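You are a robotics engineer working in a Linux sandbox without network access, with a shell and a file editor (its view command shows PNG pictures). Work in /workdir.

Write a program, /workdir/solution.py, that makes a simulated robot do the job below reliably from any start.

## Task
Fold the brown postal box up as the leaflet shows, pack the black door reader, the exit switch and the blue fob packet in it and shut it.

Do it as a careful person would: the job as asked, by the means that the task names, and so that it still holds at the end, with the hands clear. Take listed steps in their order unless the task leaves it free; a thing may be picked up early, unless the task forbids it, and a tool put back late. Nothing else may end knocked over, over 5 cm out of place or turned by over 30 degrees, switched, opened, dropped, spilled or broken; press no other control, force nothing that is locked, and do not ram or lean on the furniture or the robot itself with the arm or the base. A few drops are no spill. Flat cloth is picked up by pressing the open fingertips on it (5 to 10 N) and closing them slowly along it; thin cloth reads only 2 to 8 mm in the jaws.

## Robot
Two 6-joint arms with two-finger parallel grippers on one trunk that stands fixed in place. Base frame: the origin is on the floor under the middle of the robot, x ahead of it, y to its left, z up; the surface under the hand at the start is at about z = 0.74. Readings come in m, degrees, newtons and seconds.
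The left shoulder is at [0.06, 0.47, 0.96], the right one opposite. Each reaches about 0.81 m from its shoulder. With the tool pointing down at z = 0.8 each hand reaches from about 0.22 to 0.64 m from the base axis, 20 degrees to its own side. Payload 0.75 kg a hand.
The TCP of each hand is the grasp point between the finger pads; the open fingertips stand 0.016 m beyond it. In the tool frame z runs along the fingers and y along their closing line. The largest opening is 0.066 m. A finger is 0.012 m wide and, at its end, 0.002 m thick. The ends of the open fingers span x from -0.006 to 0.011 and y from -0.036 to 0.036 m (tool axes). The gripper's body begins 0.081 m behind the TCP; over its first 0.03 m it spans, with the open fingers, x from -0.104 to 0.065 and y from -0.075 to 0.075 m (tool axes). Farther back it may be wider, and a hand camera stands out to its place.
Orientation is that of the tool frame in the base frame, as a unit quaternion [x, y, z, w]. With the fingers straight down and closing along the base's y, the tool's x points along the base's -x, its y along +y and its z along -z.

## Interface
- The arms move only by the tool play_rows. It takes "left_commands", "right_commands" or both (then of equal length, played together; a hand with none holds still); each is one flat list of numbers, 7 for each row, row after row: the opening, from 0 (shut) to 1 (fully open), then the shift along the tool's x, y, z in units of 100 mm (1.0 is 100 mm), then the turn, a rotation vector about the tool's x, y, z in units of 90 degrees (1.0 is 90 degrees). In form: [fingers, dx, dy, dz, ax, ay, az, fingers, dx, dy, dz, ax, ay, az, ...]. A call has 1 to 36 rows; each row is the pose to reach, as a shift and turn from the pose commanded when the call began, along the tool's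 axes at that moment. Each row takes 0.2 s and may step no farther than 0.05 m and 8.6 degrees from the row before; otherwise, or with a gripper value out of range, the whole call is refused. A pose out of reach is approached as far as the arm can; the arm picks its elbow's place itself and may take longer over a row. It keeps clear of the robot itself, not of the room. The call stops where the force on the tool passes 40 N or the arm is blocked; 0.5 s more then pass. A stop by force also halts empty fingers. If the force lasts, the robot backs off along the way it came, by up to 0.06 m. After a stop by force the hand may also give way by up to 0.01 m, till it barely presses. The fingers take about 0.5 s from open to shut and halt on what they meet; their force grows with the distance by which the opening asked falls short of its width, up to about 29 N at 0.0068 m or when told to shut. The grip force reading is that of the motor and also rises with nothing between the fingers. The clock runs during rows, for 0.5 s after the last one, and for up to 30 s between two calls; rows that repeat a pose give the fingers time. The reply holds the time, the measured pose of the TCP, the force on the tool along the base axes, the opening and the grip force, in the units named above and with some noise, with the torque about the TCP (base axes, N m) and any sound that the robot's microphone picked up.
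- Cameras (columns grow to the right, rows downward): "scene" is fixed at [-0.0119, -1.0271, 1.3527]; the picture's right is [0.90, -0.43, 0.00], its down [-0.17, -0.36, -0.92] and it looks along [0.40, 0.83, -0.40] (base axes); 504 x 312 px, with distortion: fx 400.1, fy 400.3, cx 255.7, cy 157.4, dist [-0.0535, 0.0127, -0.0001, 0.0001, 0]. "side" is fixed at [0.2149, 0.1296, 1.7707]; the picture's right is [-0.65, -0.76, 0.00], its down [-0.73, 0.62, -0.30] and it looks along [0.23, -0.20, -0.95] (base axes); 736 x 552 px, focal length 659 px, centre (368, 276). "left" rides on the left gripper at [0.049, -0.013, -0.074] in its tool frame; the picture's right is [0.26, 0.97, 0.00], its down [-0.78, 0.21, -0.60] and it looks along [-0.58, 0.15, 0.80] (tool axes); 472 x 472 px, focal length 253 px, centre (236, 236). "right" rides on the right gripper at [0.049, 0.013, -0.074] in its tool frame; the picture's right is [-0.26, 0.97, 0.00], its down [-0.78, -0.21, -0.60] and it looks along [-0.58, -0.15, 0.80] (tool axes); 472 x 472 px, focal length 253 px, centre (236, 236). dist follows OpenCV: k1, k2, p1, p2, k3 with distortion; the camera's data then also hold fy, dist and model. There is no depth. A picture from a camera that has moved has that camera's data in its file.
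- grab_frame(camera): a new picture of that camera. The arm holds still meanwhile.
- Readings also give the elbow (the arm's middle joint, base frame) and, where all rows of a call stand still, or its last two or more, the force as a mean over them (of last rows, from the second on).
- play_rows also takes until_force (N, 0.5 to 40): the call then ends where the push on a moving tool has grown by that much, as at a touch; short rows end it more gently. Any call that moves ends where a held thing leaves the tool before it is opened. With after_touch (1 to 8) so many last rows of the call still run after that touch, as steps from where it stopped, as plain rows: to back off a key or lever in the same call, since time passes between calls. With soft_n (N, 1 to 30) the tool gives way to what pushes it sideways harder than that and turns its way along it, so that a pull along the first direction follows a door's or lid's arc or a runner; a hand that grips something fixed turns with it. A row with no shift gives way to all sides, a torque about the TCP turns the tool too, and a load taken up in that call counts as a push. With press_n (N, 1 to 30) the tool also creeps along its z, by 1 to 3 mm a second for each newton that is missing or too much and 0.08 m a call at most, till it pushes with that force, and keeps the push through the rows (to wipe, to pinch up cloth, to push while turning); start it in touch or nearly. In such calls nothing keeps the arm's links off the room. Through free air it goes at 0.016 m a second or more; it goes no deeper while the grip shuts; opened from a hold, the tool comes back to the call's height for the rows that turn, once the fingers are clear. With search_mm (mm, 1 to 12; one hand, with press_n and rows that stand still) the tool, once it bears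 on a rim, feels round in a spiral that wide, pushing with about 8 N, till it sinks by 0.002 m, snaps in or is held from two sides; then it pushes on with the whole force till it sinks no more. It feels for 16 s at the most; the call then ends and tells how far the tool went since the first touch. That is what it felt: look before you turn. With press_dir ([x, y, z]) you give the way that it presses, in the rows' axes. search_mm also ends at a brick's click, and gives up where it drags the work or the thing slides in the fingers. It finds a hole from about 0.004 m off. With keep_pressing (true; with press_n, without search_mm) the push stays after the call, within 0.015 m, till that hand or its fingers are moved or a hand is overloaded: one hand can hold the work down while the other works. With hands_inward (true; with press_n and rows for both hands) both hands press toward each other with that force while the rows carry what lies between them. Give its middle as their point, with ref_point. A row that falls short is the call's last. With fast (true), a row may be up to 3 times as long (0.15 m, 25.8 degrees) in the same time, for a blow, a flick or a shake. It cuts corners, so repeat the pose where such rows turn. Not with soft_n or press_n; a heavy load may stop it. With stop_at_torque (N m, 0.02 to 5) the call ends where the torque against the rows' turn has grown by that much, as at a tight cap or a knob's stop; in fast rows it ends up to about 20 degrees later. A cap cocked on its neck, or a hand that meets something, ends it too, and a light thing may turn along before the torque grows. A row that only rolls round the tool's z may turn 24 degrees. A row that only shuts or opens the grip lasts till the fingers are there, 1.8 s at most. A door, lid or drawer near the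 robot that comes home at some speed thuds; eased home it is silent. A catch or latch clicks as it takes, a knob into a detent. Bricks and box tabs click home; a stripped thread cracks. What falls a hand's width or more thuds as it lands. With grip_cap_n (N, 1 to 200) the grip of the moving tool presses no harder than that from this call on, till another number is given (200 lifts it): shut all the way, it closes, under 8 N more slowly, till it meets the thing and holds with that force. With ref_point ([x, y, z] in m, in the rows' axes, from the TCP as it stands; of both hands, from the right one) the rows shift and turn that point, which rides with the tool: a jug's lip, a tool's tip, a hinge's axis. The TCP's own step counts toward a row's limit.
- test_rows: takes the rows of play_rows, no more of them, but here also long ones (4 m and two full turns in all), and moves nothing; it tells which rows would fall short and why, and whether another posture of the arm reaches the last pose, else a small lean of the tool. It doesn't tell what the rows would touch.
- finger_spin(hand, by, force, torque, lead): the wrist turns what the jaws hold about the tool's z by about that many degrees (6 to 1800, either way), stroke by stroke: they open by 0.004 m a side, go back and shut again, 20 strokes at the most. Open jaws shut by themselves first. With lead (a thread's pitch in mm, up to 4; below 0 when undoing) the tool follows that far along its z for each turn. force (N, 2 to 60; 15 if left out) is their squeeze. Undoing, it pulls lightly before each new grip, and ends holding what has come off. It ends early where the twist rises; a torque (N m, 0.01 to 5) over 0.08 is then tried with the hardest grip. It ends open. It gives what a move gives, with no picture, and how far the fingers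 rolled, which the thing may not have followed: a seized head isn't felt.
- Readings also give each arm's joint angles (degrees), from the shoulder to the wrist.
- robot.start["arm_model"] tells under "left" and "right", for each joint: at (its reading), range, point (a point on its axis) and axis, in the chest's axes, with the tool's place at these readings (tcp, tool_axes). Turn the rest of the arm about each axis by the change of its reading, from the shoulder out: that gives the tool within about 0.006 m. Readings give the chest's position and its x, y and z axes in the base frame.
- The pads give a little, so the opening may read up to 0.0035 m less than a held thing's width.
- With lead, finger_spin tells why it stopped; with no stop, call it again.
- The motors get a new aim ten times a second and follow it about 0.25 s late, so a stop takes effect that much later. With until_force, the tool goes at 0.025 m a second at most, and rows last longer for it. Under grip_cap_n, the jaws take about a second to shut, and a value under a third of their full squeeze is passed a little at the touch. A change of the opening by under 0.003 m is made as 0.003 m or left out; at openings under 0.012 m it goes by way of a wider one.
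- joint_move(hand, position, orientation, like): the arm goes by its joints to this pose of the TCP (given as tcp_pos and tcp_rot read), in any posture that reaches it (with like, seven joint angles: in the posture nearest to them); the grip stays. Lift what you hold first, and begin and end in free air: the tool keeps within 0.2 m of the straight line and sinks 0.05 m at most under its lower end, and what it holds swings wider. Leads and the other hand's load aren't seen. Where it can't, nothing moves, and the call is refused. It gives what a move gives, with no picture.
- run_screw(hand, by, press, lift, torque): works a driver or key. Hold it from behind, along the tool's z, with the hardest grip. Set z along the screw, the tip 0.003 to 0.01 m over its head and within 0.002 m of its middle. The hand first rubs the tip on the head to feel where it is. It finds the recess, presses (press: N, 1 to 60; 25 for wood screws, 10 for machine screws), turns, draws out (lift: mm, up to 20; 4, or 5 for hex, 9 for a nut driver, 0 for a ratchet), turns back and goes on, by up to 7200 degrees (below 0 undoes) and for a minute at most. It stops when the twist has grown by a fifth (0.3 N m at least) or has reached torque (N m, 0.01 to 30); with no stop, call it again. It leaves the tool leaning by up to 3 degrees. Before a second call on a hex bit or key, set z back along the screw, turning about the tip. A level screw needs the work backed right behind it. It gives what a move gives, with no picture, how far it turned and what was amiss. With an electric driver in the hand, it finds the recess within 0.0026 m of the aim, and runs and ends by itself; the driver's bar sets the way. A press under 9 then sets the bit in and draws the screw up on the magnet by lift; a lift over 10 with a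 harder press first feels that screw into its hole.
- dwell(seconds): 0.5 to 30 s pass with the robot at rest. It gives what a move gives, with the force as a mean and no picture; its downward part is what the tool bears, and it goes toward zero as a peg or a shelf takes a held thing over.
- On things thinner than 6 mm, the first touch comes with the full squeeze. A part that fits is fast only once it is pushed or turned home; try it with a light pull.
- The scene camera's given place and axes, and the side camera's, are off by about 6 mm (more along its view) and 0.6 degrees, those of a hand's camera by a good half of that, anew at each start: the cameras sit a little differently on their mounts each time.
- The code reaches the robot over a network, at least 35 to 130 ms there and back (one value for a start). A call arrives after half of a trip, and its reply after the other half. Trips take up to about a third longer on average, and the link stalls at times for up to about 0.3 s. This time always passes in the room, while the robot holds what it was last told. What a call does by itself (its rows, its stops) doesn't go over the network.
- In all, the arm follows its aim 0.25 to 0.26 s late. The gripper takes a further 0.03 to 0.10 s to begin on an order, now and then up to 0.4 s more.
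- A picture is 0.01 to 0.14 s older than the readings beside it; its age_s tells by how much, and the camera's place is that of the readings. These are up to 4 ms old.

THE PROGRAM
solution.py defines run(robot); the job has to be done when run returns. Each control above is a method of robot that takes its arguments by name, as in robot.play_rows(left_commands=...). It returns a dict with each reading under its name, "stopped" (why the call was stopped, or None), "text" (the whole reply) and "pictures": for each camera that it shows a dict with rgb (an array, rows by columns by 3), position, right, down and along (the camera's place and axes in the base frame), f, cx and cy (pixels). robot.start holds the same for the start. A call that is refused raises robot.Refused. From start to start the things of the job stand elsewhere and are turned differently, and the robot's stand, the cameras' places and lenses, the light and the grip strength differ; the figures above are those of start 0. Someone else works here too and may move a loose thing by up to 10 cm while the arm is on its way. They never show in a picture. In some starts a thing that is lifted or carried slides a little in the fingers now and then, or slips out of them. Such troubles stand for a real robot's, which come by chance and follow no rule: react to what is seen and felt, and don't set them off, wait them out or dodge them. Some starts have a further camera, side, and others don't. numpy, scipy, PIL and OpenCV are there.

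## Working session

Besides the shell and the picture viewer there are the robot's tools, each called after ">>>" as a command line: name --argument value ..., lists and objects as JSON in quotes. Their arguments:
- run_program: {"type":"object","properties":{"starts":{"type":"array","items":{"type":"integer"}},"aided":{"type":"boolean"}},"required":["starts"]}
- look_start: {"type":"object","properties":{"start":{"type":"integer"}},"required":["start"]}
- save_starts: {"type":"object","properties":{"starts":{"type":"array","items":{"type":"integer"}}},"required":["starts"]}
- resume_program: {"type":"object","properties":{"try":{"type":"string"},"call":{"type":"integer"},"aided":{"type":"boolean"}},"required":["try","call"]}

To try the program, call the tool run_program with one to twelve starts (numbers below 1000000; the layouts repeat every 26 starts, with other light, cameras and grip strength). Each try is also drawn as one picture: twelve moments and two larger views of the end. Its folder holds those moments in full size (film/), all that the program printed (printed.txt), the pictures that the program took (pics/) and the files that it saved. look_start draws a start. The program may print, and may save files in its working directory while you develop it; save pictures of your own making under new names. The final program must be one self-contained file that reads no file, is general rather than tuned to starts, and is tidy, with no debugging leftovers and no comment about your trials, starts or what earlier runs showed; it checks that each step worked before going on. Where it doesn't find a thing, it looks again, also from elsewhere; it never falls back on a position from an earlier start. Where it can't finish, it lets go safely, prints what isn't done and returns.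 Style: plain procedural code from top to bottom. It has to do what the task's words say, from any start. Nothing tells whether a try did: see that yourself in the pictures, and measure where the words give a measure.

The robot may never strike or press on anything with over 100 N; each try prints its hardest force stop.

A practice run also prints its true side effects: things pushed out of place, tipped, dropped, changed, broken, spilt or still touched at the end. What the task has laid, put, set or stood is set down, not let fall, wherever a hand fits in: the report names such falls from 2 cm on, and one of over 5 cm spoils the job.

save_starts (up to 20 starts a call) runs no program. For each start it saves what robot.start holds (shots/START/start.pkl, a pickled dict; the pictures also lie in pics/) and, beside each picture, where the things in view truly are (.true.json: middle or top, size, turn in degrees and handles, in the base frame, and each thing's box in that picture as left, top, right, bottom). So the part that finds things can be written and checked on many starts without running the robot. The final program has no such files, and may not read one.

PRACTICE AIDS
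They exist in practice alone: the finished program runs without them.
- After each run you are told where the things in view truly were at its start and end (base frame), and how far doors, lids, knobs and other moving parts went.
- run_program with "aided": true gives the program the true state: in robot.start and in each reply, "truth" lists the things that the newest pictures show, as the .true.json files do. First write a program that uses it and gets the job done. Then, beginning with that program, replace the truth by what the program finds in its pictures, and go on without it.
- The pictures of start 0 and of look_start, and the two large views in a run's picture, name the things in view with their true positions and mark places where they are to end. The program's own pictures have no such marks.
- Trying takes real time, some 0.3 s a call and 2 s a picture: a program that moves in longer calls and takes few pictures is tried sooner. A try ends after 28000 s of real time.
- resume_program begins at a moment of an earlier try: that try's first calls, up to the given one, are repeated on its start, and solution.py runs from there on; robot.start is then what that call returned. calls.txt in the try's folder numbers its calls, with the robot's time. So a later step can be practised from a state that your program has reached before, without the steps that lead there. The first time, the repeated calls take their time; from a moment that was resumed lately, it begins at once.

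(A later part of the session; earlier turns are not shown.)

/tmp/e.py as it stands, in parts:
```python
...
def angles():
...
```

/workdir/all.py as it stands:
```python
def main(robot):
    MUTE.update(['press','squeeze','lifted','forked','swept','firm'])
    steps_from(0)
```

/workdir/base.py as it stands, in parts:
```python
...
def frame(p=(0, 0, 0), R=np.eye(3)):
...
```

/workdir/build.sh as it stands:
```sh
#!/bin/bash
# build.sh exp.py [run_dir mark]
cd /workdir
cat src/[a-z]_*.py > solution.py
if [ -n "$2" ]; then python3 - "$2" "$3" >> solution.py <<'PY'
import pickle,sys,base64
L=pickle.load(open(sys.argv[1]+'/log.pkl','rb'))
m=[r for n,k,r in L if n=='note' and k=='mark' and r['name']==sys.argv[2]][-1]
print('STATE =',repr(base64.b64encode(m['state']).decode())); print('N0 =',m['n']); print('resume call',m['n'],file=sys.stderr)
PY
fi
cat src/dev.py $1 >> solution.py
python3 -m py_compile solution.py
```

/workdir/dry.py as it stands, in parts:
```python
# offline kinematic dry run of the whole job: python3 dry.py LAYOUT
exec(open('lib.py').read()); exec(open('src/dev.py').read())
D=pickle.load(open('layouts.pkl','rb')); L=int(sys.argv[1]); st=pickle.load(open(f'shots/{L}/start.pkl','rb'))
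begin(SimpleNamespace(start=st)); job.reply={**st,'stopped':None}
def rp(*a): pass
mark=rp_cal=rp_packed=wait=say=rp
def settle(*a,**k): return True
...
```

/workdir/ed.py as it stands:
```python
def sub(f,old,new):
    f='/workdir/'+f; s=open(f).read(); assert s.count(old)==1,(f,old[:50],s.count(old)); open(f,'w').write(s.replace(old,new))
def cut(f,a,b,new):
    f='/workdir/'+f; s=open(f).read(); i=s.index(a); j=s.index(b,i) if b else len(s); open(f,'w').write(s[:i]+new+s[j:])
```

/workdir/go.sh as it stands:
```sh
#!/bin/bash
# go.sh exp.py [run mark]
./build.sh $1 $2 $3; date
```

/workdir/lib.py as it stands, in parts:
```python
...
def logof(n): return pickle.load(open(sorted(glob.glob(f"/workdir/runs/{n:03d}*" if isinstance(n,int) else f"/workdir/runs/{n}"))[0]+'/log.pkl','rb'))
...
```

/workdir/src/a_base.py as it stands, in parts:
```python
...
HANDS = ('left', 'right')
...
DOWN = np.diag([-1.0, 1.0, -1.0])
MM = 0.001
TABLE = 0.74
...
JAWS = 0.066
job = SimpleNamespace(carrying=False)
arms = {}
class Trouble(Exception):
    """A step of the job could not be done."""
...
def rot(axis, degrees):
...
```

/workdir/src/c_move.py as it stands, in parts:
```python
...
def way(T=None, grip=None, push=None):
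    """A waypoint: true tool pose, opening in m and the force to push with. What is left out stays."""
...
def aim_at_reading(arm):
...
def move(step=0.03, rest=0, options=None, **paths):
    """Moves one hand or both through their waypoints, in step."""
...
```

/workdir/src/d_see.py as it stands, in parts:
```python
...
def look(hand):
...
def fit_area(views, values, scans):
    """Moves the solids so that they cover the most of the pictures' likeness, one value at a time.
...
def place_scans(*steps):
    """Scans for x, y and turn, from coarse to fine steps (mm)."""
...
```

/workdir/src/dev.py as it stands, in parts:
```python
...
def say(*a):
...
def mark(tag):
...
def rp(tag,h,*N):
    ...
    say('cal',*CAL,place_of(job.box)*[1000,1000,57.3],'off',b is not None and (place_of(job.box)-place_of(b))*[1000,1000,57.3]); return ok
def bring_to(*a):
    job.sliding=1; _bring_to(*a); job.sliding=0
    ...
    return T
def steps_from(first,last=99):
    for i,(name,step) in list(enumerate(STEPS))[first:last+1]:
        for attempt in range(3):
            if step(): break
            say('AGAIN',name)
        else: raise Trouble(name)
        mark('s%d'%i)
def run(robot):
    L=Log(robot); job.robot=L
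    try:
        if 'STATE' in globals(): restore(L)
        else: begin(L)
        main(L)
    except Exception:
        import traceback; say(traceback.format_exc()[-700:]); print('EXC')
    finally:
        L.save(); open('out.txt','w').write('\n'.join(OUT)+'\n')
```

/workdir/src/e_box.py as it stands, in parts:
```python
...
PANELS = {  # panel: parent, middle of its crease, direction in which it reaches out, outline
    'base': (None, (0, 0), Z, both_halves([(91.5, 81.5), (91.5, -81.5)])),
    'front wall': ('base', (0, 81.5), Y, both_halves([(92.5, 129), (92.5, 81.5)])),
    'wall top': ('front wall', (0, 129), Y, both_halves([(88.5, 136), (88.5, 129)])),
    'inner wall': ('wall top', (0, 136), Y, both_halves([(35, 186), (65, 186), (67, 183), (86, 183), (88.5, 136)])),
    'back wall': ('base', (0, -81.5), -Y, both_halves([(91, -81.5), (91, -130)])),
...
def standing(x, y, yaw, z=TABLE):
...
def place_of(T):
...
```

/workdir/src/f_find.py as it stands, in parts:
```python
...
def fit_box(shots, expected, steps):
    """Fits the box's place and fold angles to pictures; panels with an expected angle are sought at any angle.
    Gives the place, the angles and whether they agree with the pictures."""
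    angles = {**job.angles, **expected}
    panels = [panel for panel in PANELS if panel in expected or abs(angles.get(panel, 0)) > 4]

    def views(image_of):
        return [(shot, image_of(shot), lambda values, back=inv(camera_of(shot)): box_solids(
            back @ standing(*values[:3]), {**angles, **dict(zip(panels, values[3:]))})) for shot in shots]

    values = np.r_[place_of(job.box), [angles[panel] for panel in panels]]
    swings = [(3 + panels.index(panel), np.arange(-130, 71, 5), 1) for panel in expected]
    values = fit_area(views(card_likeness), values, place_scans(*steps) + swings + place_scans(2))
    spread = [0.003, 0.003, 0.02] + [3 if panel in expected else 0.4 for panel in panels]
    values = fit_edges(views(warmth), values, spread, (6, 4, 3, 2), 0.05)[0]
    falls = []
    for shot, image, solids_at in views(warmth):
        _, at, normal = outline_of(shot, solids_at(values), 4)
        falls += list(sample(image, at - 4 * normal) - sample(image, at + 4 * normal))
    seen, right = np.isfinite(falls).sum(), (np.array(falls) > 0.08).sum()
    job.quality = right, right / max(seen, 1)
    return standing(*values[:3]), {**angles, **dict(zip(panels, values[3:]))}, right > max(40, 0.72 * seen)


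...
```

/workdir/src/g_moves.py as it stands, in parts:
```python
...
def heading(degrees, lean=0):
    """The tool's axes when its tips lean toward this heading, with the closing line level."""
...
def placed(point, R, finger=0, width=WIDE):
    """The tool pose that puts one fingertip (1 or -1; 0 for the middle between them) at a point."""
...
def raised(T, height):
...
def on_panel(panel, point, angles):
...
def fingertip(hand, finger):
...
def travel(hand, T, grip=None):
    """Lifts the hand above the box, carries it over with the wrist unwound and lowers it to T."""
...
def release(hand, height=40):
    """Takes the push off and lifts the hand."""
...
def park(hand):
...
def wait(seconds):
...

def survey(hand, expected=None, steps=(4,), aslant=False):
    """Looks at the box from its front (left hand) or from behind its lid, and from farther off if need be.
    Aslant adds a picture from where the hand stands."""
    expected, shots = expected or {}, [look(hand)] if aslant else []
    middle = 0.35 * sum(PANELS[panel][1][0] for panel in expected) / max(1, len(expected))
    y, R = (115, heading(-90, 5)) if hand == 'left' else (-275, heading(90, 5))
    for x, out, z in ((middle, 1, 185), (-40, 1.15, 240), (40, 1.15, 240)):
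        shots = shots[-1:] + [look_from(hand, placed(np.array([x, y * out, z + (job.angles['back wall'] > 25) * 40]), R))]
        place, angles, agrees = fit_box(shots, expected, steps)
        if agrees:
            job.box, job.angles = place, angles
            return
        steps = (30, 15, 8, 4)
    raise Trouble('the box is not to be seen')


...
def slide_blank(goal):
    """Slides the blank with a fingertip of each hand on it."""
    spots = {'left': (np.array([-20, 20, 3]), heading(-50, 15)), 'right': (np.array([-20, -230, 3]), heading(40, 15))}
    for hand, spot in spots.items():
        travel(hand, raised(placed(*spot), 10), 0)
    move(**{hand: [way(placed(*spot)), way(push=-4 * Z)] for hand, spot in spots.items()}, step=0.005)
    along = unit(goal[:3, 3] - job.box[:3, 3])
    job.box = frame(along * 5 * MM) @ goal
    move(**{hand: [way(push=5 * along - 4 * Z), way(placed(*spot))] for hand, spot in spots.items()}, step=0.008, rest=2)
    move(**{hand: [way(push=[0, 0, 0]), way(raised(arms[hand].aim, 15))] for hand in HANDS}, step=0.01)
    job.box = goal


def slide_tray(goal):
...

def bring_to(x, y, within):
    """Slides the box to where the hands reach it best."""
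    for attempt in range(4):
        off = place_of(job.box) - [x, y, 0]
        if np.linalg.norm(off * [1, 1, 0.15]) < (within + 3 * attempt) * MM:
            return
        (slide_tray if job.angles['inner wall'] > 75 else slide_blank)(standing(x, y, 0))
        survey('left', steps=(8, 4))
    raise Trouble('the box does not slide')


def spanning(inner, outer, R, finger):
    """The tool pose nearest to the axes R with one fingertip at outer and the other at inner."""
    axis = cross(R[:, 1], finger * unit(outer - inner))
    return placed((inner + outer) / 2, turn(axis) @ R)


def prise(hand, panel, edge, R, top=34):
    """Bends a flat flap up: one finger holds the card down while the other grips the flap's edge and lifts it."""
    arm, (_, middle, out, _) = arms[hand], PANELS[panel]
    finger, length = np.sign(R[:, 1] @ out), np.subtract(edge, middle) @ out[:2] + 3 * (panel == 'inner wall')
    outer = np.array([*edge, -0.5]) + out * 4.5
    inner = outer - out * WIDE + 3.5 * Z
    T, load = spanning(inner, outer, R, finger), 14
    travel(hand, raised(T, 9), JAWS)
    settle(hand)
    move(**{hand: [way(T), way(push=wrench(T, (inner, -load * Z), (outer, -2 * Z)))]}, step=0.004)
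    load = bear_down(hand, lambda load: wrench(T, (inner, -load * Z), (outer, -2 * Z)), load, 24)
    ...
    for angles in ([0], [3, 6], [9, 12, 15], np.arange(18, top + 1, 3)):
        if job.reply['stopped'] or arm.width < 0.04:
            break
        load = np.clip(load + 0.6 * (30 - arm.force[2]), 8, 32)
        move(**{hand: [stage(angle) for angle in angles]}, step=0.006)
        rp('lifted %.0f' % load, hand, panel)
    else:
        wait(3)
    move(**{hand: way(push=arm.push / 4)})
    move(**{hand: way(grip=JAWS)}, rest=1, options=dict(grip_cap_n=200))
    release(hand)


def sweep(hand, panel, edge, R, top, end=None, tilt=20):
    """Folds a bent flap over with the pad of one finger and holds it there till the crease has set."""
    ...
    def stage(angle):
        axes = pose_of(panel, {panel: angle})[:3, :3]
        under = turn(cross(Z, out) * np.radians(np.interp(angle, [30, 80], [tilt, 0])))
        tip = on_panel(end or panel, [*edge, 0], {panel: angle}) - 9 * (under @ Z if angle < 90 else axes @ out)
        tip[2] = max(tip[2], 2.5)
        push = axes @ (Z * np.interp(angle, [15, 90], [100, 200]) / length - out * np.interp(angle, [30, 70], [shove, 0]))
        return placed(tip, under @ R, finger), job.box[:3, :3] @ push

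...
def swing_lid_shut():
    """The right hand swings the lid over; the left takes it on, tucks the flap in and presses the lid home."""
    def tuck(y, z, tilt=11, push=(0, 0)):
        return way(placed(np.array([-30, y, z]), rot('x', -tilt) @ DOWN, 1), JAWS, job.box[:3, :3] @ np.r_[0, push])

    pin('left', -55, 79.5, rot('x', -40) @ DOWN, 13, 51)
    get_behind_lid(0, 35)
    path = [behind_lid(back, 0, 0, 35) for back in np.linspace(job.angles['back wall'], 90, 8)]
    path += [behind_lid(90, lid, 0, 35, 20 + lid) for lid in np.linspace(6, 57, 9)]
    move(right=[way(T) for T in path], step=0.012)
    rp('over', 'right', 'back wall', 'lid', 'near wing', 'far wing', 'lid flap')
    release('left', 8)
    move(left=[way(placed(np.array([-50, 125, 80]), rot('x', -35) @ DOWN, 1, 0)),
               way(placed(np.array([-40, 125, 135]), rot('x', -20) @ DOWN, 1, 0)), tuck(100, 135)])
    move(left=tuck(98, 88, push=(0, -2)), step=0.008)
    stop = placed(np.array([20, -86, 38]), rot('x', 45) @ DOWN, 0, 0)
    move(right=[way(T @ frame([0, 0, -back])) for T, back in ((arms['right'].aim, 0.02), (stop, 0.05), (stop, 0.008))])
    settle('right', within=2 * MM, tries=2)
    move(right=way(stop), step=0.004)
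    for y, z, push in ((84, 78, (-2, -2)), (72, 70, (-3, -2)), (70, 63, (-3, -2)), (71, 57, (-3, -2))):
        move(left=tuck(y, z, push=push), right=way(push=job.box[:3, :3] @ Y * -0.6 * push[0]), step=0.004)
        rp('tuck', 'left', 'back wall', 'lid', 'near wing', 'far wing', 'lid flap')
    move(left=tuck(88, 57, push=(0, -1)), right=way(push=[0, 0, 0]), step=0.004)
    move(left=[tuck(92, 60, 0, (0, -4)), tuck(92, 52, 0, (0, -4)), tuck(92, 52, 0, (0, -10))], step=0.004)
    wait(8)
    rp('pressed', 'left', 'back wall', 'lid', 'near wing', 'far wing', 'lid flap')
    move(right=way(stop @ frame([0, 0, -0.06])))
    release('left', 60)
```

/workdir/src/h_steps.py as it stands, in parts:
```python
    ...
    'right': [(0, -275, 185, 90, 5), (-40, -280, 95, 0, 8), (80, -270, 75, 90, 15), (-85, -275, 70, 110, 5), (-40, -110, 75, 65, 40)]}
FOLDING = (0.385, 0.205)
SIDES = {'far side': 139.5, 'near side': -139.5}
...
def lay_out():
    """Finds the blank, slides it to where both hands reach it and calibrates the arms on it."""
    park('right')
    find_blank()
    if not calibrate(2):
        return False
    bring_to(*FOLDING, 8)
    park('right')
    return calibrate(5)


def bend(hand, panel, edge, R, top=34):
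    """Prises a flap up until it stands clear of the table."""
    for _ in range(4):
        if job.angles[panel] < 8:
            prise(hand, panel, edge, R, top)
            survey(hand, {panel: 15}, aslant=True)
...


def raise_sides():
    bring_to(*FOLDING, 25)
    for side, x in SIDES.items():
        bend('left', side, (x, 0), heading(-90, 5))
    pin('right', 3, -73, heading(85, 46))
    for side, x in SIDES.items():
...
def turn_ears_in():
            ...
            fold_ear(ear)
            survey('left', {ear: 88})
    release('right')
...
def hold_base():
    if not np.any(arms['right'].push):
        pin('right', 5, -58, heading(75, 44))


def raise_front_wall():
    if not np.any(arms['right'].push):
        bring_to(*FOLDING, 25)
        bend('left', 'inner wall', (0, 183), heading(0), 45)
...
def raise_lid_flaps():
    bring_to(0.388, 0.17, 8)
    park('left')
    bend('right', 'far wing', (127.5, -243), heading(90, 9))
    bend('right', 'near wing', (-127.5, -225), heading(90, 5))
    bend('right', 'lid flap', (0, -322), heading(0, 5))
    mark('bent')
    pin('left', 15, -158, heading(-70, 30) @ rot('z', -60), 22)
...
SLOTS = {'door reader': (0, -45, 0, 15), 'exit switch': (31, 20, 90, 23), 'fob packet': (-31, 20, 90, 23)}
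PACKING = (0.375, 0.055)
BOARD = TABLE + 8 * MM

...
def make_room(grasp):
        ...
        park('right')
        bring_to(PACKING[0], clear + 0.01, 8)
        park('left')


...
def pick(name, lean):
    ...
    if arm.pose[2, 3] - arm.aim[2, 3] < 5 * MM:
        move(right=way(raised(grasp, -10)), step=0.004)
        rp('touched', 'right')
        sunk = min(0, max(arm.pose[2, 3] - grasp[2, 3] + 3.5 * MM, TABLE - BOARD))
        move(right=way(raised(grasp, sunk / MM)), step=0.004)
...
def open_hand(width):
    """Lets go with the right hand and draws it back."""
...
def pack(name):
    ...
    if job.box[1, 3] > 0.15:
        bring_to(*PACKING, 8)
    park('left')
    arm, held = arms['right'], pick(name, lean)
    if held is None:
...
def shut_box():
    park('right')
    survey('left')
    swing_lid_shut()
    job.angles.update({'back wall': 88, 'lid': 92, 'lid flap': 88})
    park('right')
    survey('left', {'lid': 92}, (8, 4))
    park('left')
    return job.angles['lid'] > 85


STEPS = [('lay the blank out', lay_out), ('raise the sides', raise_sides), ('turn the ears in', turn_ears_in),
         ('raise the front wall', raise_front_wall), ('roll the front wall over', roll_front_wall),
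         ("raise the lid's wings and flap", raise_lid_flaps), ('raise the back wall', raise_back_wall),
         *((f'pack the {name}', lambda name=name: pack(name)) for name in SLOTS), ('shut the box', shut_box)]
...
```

```bash
cd /workdir; python3 tf.py 059_start53 453 458 r es; cat > /tmp/c.py <<'E'
exec(open('lib.py').read())
n=0
for k,a,r in logof('059_start53')[1:]:
    if k=='note': continue
    n+=1
    if n in(455,456): print(n,len(a['right_commands'])//7,r['text'][:300],[ (t['centre'],t['yaw'],t['tilt']) for t in r['truth'] if 'exit' in t['name']])
E
python3 /tmp/c.py
```

```text
453 pl -55.3 -394.9 13.8 | -53.4 -338.1 14.3 | F 1 1 -2 g 0.1 [[0.34, -0.313, 0.757]] [377.  55.   0.] 
454 pl -55.4 -389.2 13.9 | -53.8 -345.8 14.2 | F 1 1 1 g 11.8 [[0.34, -0.314, 0.757]] [377.  55.   0.] 
455 pl -82.9 -373.1 87.2 | -82.4 -358.3 87.3 | F 1 0 -1 g 0.0 [[0.32, -0.312, 0.757]] [377.  55.   0.] stopped in row 7 (right hand): the held 
456 pl -83.4 -397.0 87.0 | -81.9 -331.0 87.8 | F -1 0 0 g 0.0 [[0.32, -0.312, 0.757]] [377.  55.   0.] 
457 pl -93.1 -397.4 151.0 | -90.9 -331.4 152.1 | F 0 -1 -3 g 0.1 [[0.32, -0.312, 0.757]] [377.  55.   0.] 
458 pl -93.2 -397.3 151.4 | -91.0 -331.4 152.5 | F 0 0 -2 g 0.1 [[0.32, -0.312, 0.757]] [377.  55.   0.] 
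455 9 clock: 947.2
left_tcp_pos: [0.3388, 0.3555, 0.9731]
left_tcp_rot: [0.02, 1.0, 0.005, 0.023]
left_wrist_force: [-0.7, 0.0, -0.6]
left_moment: [0.01, -0.02, -0.01]
left_grip_width: 0.066
left_grasp_force: 0.1
left_joint angles: [23.3, -9.6, 0.0, 117.7, -1.5, 69.7, 21.5]
left_elbow: [0.0681, 0.4669, 1. [([0.32, -0.312, 0.757], 179.0, 0)]
456 3 clock: 948.4
left_tcp_pos: [0.3388, 0.3555, 0.9731]
left_tcp_rot: [0.02, 1.0, 0.005, 0.023]
left_wrist_force: [0.6, 0.1, -0.1]
left_mean force: [-0.28, -0.06, 0.18]
left_moment: [0.03, -0.02, 0.02]
left_grip_width: 0.066
left_grasp_force: 0.0
left_joint angles: [23.3, -9.6, 0.0, 117.7, -1.5, 69.7, 2 [([0.32, -0.312, 0.757], 179.0, 0)]
```

```bash
cd /workdir; python3 - <<'E'
from ed import *
# fit_box: swings first, plausible range
cut('src/f_find.py',"    swings = [(3","    spread = [0.003","""    swings = [(3 + panels.index(panel), np.arange(-70 if 'ear' in panel else 0, 161, 5) - angle, 1) for panel, angle in expected.items()]
    values = fit_area(views(card_likeness), values, swings + place_scans(*steps))
    swings = [(index, changes + expected[panel] - values[index], 1) for panel, (index, changes, _) in zip(expected, swings)]
    values = fit_area(views(card_likeness), values, swings + place_scans(2))
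""")
sub('src/g_moves.py',"""        tip = on_panel(end or panel, [*edge, 0], {panel: angle}) - 9 * (under @ Z if angle < 90 else axes @ out)
""","""        depth = np.interp(angle, [5, 30], [9, max(9, length / 5)])
        tip = on_panel(end or panel, [*edge, 0], {panel: angle}) - depth * (under @ Z if angle < 90 else axes @ out)
""")
sub('src/g_moves.py',"""               way(placed(np.array([-40, 125, 135]), rot('x', -20) @ DOWN, 1, 0)), tuck(100, 135)])
    move(left=tuck(98, 88, push=(0, -2)), step=0.008)
""","""               way(placed(np.array([-40, 125, 160]), rot('x', -20) @ DOWN, 1, 0)), tuck(110, 160), tuck(85, 160)])
    move(left=[tuck(88, 130), tuck(98, 88, push=(0, -2))], step=0.008)
""")
sub('src/h_steps.py',"FOLDING = (0.385, 0.205)","FOLDING = (0.394, 0.205)")
cut('src/h_steps.py',"def bend(","def raise_sides",'''def bend(hand, panel, edge, R, place, top=34):
    """Prises a flap up until it stands clear of the table; the box is slid back to its place between tries."""
    for attempt in range(4):
        if job.angles[panel] < 8:
            bring_to(*place, 6 if attempt else 22)
            prise(hand, panel, edge, R, top)
            survey(hand, {panel: top / 2 - 2}, aslant=True)
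    if job.angles[panel] < 8:
        raise Trouble(f'the {panel} does not come up')


''')
sub('src/h_steps.py',"""    bring_to(*FOLDING, 25)
    for side, x in SIDES.items():
        bend('left', side, (x, 0), heading(-90, 5))
""","""    for side, x in reversed(SIDES.items()):
        bend('left', side, (x, 0), heading(-90, 5), FOLDING)
""")
sub('src/h_steps.py',"""    if not np.any(arms['right'].push):
        bring_to(*FOLDING, 25)
        bend('left', 'inner wall', (0, 183), heading(0), 45)
    hold_base()
    sweep('left', 'front wall', (0, 183), heading(0), 88, 'inner wall')
    survey('left', {'front wall': 46, 'inner wall': job.angles['inner wall']})
""","""    bend('left', 'inner wall', (0, 183), heading(0), FOLDING, 45)
    hold_base()
    sweep('left', 'front wall', (0, 183), heading(0), 88, 'inner wall')
    survey('left', {'front wall': 46})
""")
sub('src/h_steps.py',"""    bring_to(0.388, 0.17, 8)
    park('left')
    bend('right', 'far wing', (127.5, -243), heading(90, 9))
    bend('right', 'near wing', (-127.5, -225), heading(90, 5))
    bend('right', 'lid flap', (0, -322), heading(0, 5))
""","""    bring_to(*LID_FOLDING, 8)
    bend('right', 'far wing', (127.5, -243), heading(90, 9), LID_FOLDING)
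    bend('right', 'near wing', (-127.5, -225), heading(90, 5), LID_FOLDING)
    bend('right', 'lid flap', (0, -322), heading(0, 5), LID_FOLDING)
""")
sub('src/h_steps.py',"FOLDING = (0.394, 0.205)","FOLDING, LID_FOLDING, PACKING = (0.394, 0.205), (0.388, 0.17), (0.375, 0.055)")
sub('src/h_steps.py',"PACKING = (0.375, 0.055)\nBOARD","BOARD")
cut('src/g_moves.py',"def bring_to","def spanning",'''def bring_to(x, y, within):
    """Slides the box to where the hands reach it best, if it is not there, and gets them out of the way."""
    for attempt in range(4):
        off = place_of(job.box) - [x, y, 0]
        if np.linalg.norm(off * [1, 1, 0.15]) < (within + 3 * attempt) * MM:
            break
        (slide_tray if job.angles['inner wall'] > 75 else slide_blank)(standing(x, y, 0))
        survey('left', steps=(8, 4))
    else:
        raise Trouble('the box does not slide')
    if attempt:
        park('left')


''')
sub('src/g_moves.py',"""for hand in HANDS}, step=0.01)
    job.box = goal
""","""for hand in HANDS}, step=0.01)
    job.box = goal
    park('right')
""")
sub('src/h_steps.py',"""    bring_to(*FOLDING, 8)
    park('right')
""","""    bring_to(*FOLDING, 7)
""")
sub('src/h_steps.py',"""        bring_to(PACKING[0], clear + 0.01, 8)
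        park('left')
""","""        bring_to(PACKING[0], clear + 0.01, 8)
""")
sub('src/h_steps.py',"""        bring_to(*PACKING, 8)
        park('left')
    goal""","""        bring_to(*PACKING, 8)
    goal""")
sub('src/h_steps.py',"""        move(right=way(raised(grasp, -10)), step=0.004)
        rp('touched', 'right')
""","""        for depth in np.arange(4.5, 15, 2.5):
            move(right=way(raised(grasp, -depth)), step=0.004)
            if arm.force[2] > 7:
                break
        rp('touched', 'right')
""")
E
cat >> src/h_steps.py <<'E'


def set_down():
    """Puts what the right hand carries down on the table, clear of the box."""
    arm = arms['right']
    travel('right', frame([0.42, -0.27, TABLE + 0.06], arm.pose[:3, :3]))
    while arm.force[2] < 7 and arm.aim[2, 3] > TABLE + 0.008:
        move(right=way(raised(arm.aim, -2.5)))
    open_hand(JAWS)


def let_go():
    """Frees both hands and parks them."""
    for arm in arms.values():
        sent = arm.sent
        aim_at_reading(arm)
        arm.sent, arm.grip = sent, min(arm.grip, arm.width / JAWS)
    if job.carrying:
        set_down()
    for hand, arm in arms.items():
        move(**{hand: [way(grip=min(JAWS, arm.width + 0.012)), way()]}, options=dict(grip_cap_n=200))
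        release(hand)
        park(hand)


def attempt(step):
    try:
        return step()
    except (Trouble, job.robot.Refused) as trouble:
        print(trouble)
        let_go()
        return False
E
python3 - <<'E'
import sys; sys.path.insert(0,'/workdir')
from ed import *
cut('src/dev.py','def steps_from','def run(robot)','''def steps_from(first,last=99):
    for i,(name,step) in list(enumerate(STEPS))[first:last+1]:
        for _ in range(4):
            if attempt(step): break
            say('AGAIN',name)
        else: let_go(); raise Trouble(name)
        mark('s%d'%i)
def print(*a): say('PRINT',*a)
''')
sub('src/dev.py',"say(traceback.format_exc()[-700:]); print('EXC')","say(traceback.format_exc()[-500:])")
sub('dry.py',"def rp(*a): pass","del print\ndef rp(*a): pass")
sub('dry.py',"mark=rp_cal","job.robot.Refused=Trouble; mark=rp_cal")
E
python3 dry.py 0 | cut -c1-250; python3 ev.py 059 057 054
```

```text
lay the blank out rows 408 | gap 111  | reach 0.578  | limit 13  | j5 19  {}
raise the sides rows 263 | gap 28  | reach 0.560  | limit 7  | j5 19  {}
turn the ears in rows 458 | gap 7 ('left', 'fold_ear', array([ -74., -114.,   39.])) | reach 0.578  | limit 9  | j5 11  {}
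raise the front wall rows 178 | gap 6 ('left', 'sweep', array([ 8., 37., 97.])) | reach 0.568  | limit 6  | j5 21  {}
roll the front wall over rows 174 | gap 47  | reach 0.568  | limit 6  | j5 24  {('roll_over', 'l', 'iw'): 0}
raise the lid's wings and flap rows 464 | gap 21 ('right', 'sweep', array([ -28., -237.,   34.])) | reach 0.578  | limit 7  | j5 16  {}
raise the back wall rows 158 | gap 28  | reach 0.583  | limit 21  | j5 29  {}
pack the door reader rows 191 | gap 192  | reach 0.578  | limit 16  | j5 43  {}
pack the exit switch rows 106 | gap 167  | reach 0.580  | limit 7  | j5 43  {}
pack the fob packet rows 100 | gap 146  | reach 0.575  | limit 16  | j5 33  {}
shut the box rows 251 | gap 51  | reach 0.540  | limit 28  | j5 32  {}
059_start53 4 [15.5  5.9 -1.9] [166.     0.94] 
059_start53 77 [0.3 1.5 0. ] fs=46(15) [352.     0.96] 
059_start53 94 [-1.1  1.3  0. ] ns=32(16) [457.     0.93] 
059_start53 161 [-0.6  2.5 -0.1] nfe=90(88) [324.     0.91] 
059_start53 171 [-0.6  2.8 -0.1] nbe=90(91) [323.    0.9] 
059_start53 182 [ 0.5  2.6 -0.2] fbe=90(90) [224.     0.93] 
059_start53 203 [-0.6  3.2 -0.1] iw=6(19) [252.     0.79] 
059_start53 237 [-0.3  2.6 -0.1] fw=53(52) [297.   1.] 
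059_start53 240 [-0.3  2.8 -0.1] fw=53(52) [284.   1.] 
059_start53 313 [-0.8 -0.8 -0.1] nw=29(15) [619.     0.98] 
059_start55 4 [12.4 -3.7 -2.5] [311.   1.] 
059_start57 4 [  4.4 -12.7   2.1] [163.     0.93] 
059_start57 76 [ 0.6  0.9 -0.1] fs=52(15) [308.    0.9] 
059_start57 153 [-0.3  0.6  0.1] ns=24(15) [503.     0.98] 
059_start57 212 [-0.3  0.2  0. ] nfe=90(92) [275.     0.78] 
059_start57 252 [ 1.4 -1.1 -0.3] iw=13(20) [301.     0.95] 
059_start57 273 [-0.2 -0.8 -0.2] fw=21(15) iw=11(nan) [384.   1.] 
059_start60 4 [-8.9 -5.5 -1.5] [163.     0.98] 
059_start60 97 [-0.3  1.6  0. ] ns=28(15) [472.     0.96] 
059_start60 151 [1.4 0.5 0.1] ffe=90(90) [223.     0.85] 
059_start60 163 [0.2 1.1 0. ] nfe=90(89) [311.    0.9] 
059_start60 203 [0.9 1.6 0. ] iw=9(21) [304.    0.9] 
059_start60 334 [-0.3  0.2  0.1] nw=100(95) [130.   1.] 
059_start60 490 [-1.6 21.8 -3.4] l=15(52) [154.     0.59] NO
059_start60 495 [ 1.4 22.4  3.4] [121.     0.49] NO
059_start60 521 [-8.3 20.4 -3.2] l=8(47) [163.     0.75] 
059_start60 526 [-5.1 22.1  3.5] [103.     0.43] NO
059_start60 551 [ 6.  -8.1  2.3] l=16(45) [154.     0.63] NO
059_start62 4 [ 9.6 18.2 -0.2] [335.     0.94] 
057_start27 223 [-0.3  1.   0.2] fw=90(90) wt=85(80) iw=95(99) [141.     0.99] 
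057_start27 276 [-0.1 -1.  -0. ] nw=31(16) [404.   1.] 
057_start27 368 [-0.1  6.1  0.1] bw=41(42) [117.     0.98] 
054_start26 4 [4.3 3.6 1.6] [335.   1.] 
054_start26 7 [7.4 2.  1.6] [276.   1.] 
054_start26 10 [1.5 3.4 1.4] [336.   1.] 
054_start27 4 [28.5 -1.6 -1.6] [140.     0.72] NO
054_start27 77 [-0.2  2.4  0. ] fs=43(15) [262.     0.97] 
054_start27 129 [-0.1 -0.8  0.3] ns=93(92) nfe=-28(-31) nbe=-25(-31) [257.   1.] 
054_start27 144 [-0.1  0.8  0.2] ffe=90(91) [262.     0.83] 
054_start27 155 [-0.2  2.   0.1] nfe=90(89) [250.     0.84] 
054_start27 164 [0.1 1.8 0.1] nbe=90(92) [237.     0.83] 
054_start27 191 [-0.1  1.6  0.1] iw=33(21) [261.     0.88] 
054_start27 217 [-0.5  2.1  0. ] fw=52(52) wt=26(50) iw=88(63) [230.     0.99] 
054_start27 227 [0.  3.7 0. ] fw=54(51) wt=14(18) iw=74(68) [122.   1.] 
054_start27 237 [0.1 1.6 0.2] fw=49(51) wt=30(19) iw=58(67) [221.   1.] 
054_start31 4 [ 12.5 -17.4   1.6] [172.   1.] 
054_start31 75 [-0.1  0.4  0. ] fs=40(15) [277.     0.99] 
054_start31 93 [ 0.   0.4 -0.1] ns=28(15) [309.     0.99] 
054_start31 130 [ 0.4 -2.7  0.3] ns=116(154) nfe=5(-59) nbe=-25(-61) [202.     0.98] 
054_start31 144 [ 1.2 -0.2 -0.1] ffe=90(90) [244.     0.84] 
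054_start31 155 [-0.5 -0.2  0.2] nfe=90(-41) [263.     0.92] 
054_start31 167 [ 1.6 -2.3 -0.1] nbe=90(-30) [289.     0.79] 
054_start31 180 [-24.1 -28.2  17.3] fbe=85(-2) [32.    0.11] NO
054_start31 196 [-0.1  0.2  0.1] nfe=56(88) [277.     0.94] 
054_start31 226 [ 0.4 -2.5 -0.1] [234.     0.99] 
054_start31 251 [ 0.5 -1.2 -0.1] iw=29(21) [239.     0.99] 
054_start31 277 [ 0.1  0.1 -0.1] fw=90(90) wt=85(70) iw=95(108) [130.   1.] 
054_start31 335 [ 1.  -1.1 -0.1] nw=45(0) [379.     0.99] 
054_start31 351 [ 0.8 -1.4 -0.1] nw=30(16) [407.   1.] 
054_start31 369 [ 0.8 -1.9 -0.1] lf=20(16) [392.   1.] 
054_start31 453 [  1.7 -44.5  -0. ] [119.     0.49] NO
054_start50 4 [ 4.1  4.2 -4.5] [161.     0.99] 
054_start50 77 [-0.3  0.2 -0.1] fs=42(15) [266.     0.97] 
054_start50 107 [-0.   0.3 -0.1] ns=30(15) [290.   1.] 
054_start50 145 [ 0.2 -0.3  0.1] ns=114(154) nfe=-2(-59) nbe=-25(-62) [208.     0.94] 
054_start50 160 [ 0.7 -0.5 -0.1] ffe=90(90) [245.     0.86] 
161 median abs [0.48 1.09 0.1  0.14] p90 [2.21 3.57 0.74 0.25]
```

```bash
cd /workdir; python3 - <<'E'
from ed import *
cut('src/f_find.py',"    values = fit_area(views(card_likeness), values, swings + place_scans(*steps))","    spread = [0.003","""    values[:3] = fit_area(views(card_likeness), values, swings + place_scans(*steps))[:3]
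    values = fit_area(views(card_likeness), values, swings + place_scans(2))
""")
sub('src/g_moves.py','''def survey(hand, expected=None, steps=(4,), aslant=False):
    """Looks at the box from its front (left hand) or from behind its lid, and from farther off if need be.
    Aslant adds a picture from where the hand stands."""
    expected, shots = expected or {}, [look(hand)] if aslant else []
''','''def survey(hand, expected=None, steps=(4,)):
    """Looks at the box from its front (left hand) or from behind its lid, and from farther off if need be."""
    expected, shots = expected or {}, []
''')
sub('src/g_moves.py','''while the other grips the flap's edge and lifts it."""''','''while the other grips the flap's edge and lifts it.
    Tells whether the edge was still between the fingers at the top."""''')
sub('src/g_moves.py','''    else:
        wait(3)
    move(**{hand: way(push=arm.push / 4)})
    move(**{hand: way(grip=JAWS)}, rest=1, options=dict(grip_cap_n=200))
    release(hand)
''','''    else:
        wait(3)
    lifted = arm.width > 0.04 and fingertip(hand, finger)[2] > 0.35 * length
    move(**{hand: way(push=arm.push / 4)})
    move(**{hand: way(grip=JAWS)}, rest=1, options=dict(grip_cap_n=200))
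    release(hand)
    return lifted
''')
sub('src/h_steps.py','''            prise(hand, panel, edge, R, top)
            survey(hand, {panel: top / 2 - 2}, aslant=True)
''','''            job.angles[panel] = top / 2 - 2 if prise(hand, panel, edge, R, top) else 0
            survey(hand, steps=(8, 4))
''')
sub('src/h_steps.py','''    survey('left')
    swing_lid_shut()
    job.angles.update({'back wall': 88, 'lid': 92, 'lid flap': 88})
    park('right')
    survey('left', {'lid': 92}, (8, 4))
    park('left')
    return job.angles['lid'] > 85
''','''    survey('left')
    swing_lid_shut()
    job.angles.update({'back wall': 88, 'lid': 92, 'lid flap': 88})
    park('right')
    survey('left', {'lid': 92}, (8, 4))
    shut = job.angles['lid'] > 85
    if not shut:
        job.angles.update({'back wall': 50, 'lid': 48})
        survey('left', {'lid flap': 70, 'lid': 48}, (8, 4))
    park('left')
    return shut
''')
E
python3 ev.py 059 | grep -v ' 4 \['; ./go.sh all.py
```

```text
059_start53 94 [-1.1  1.3  0. ] ns=32(16) [457.     0.93] 
059_start53 161 [-0.6  2.5 -0.1] nfe=90(88) [324.     0.91] 
059_start53 171 [-0.6  2.8 -0.1] nbe=90(91) [323.    0.9] 
059_start53 182 [ 0.5  2.6 -0.2] fbe=90(90) [224.     0.93] 
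059_start53 203 [-0.6  3.2 -0.1] iw=6(19) [252.     0.79] 
059_start53 237 [-0.3  2.6 -0.1] fw=53(52) [297.   1.] 
059_start53 240 [-0.3  2.8 -0.1] fw=53(52) [284.   1.] 
059_start53 313 [-0.8 -0.8 -0.1] nw=29(15) [619.     0.98] 
059_start53 564 [ 0.4  1.3 -0.1] l=90(95) [208.   1.] 
059_start57 76 [ 0.6  0.9 -0.1] fs=52(15) [308.    0.9] 
059_start57 153 [-0.3  0.6  0.1] ns=24(15) [503.     0.98] 
059_start57 212 [-0.3  0.2  0. ] nfe=90(92) [275.     0.78] 
059_start57 252 [ 1.4 -1.1 -0.3] iw=13(20) [301.     0.95] 
059_start57 273 [-0.2 -0.8 -0.2] fw=21(15) iw=11(nan) [384.   1.] 
059_start60 97 [-0.3  1.6  0. ] ns=28(15) [472.     0.96] 
059_start60 151 [1.4 0.5 0.1] ffe=90(90) [223.     0.85] 
059_start60 163 [0.2 1.1 0. ] nfe=90(89) [311.    0.9] 
059_start60 203 [0.9 1.6 0. ] iw=9(21) [304.    0.9] 
059_start60 334 [-0.3  0.2  0.1] nw=100(95) [130.   1.] 
059_start60 490 [-1.6 21.8 -3.4] l=15(52) [154.     0.59] NO
059_start60 495 [ 1.4 22.4  3.4] [121.     0.49] NO
059_start60 521 [-8.3 20.4 -3.2] l=8(47) [163.     0.75] 
059_start60 526 [-5.1 22.1  3.5] [103.     0.43] NO
059_start60 551 [ 6.  -8.1  2.3] l=16(45) [154.     0.63] NO
89 median abs [0.6  1.12 0.08 0.13] p90 [1.73 4.02 0.68 0.24]
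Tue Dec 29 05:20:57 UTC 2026
```

```bash
cd /workdir; python3 - <<'E'
from ed import *
sub('src/h_steps.py',"survey('left', {ear: 88})","survey('left', {ear: 88, PANELS[ear][0]: 87})")
E
./go.sh all.py
```

```text
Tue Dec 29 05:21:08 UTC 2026
```

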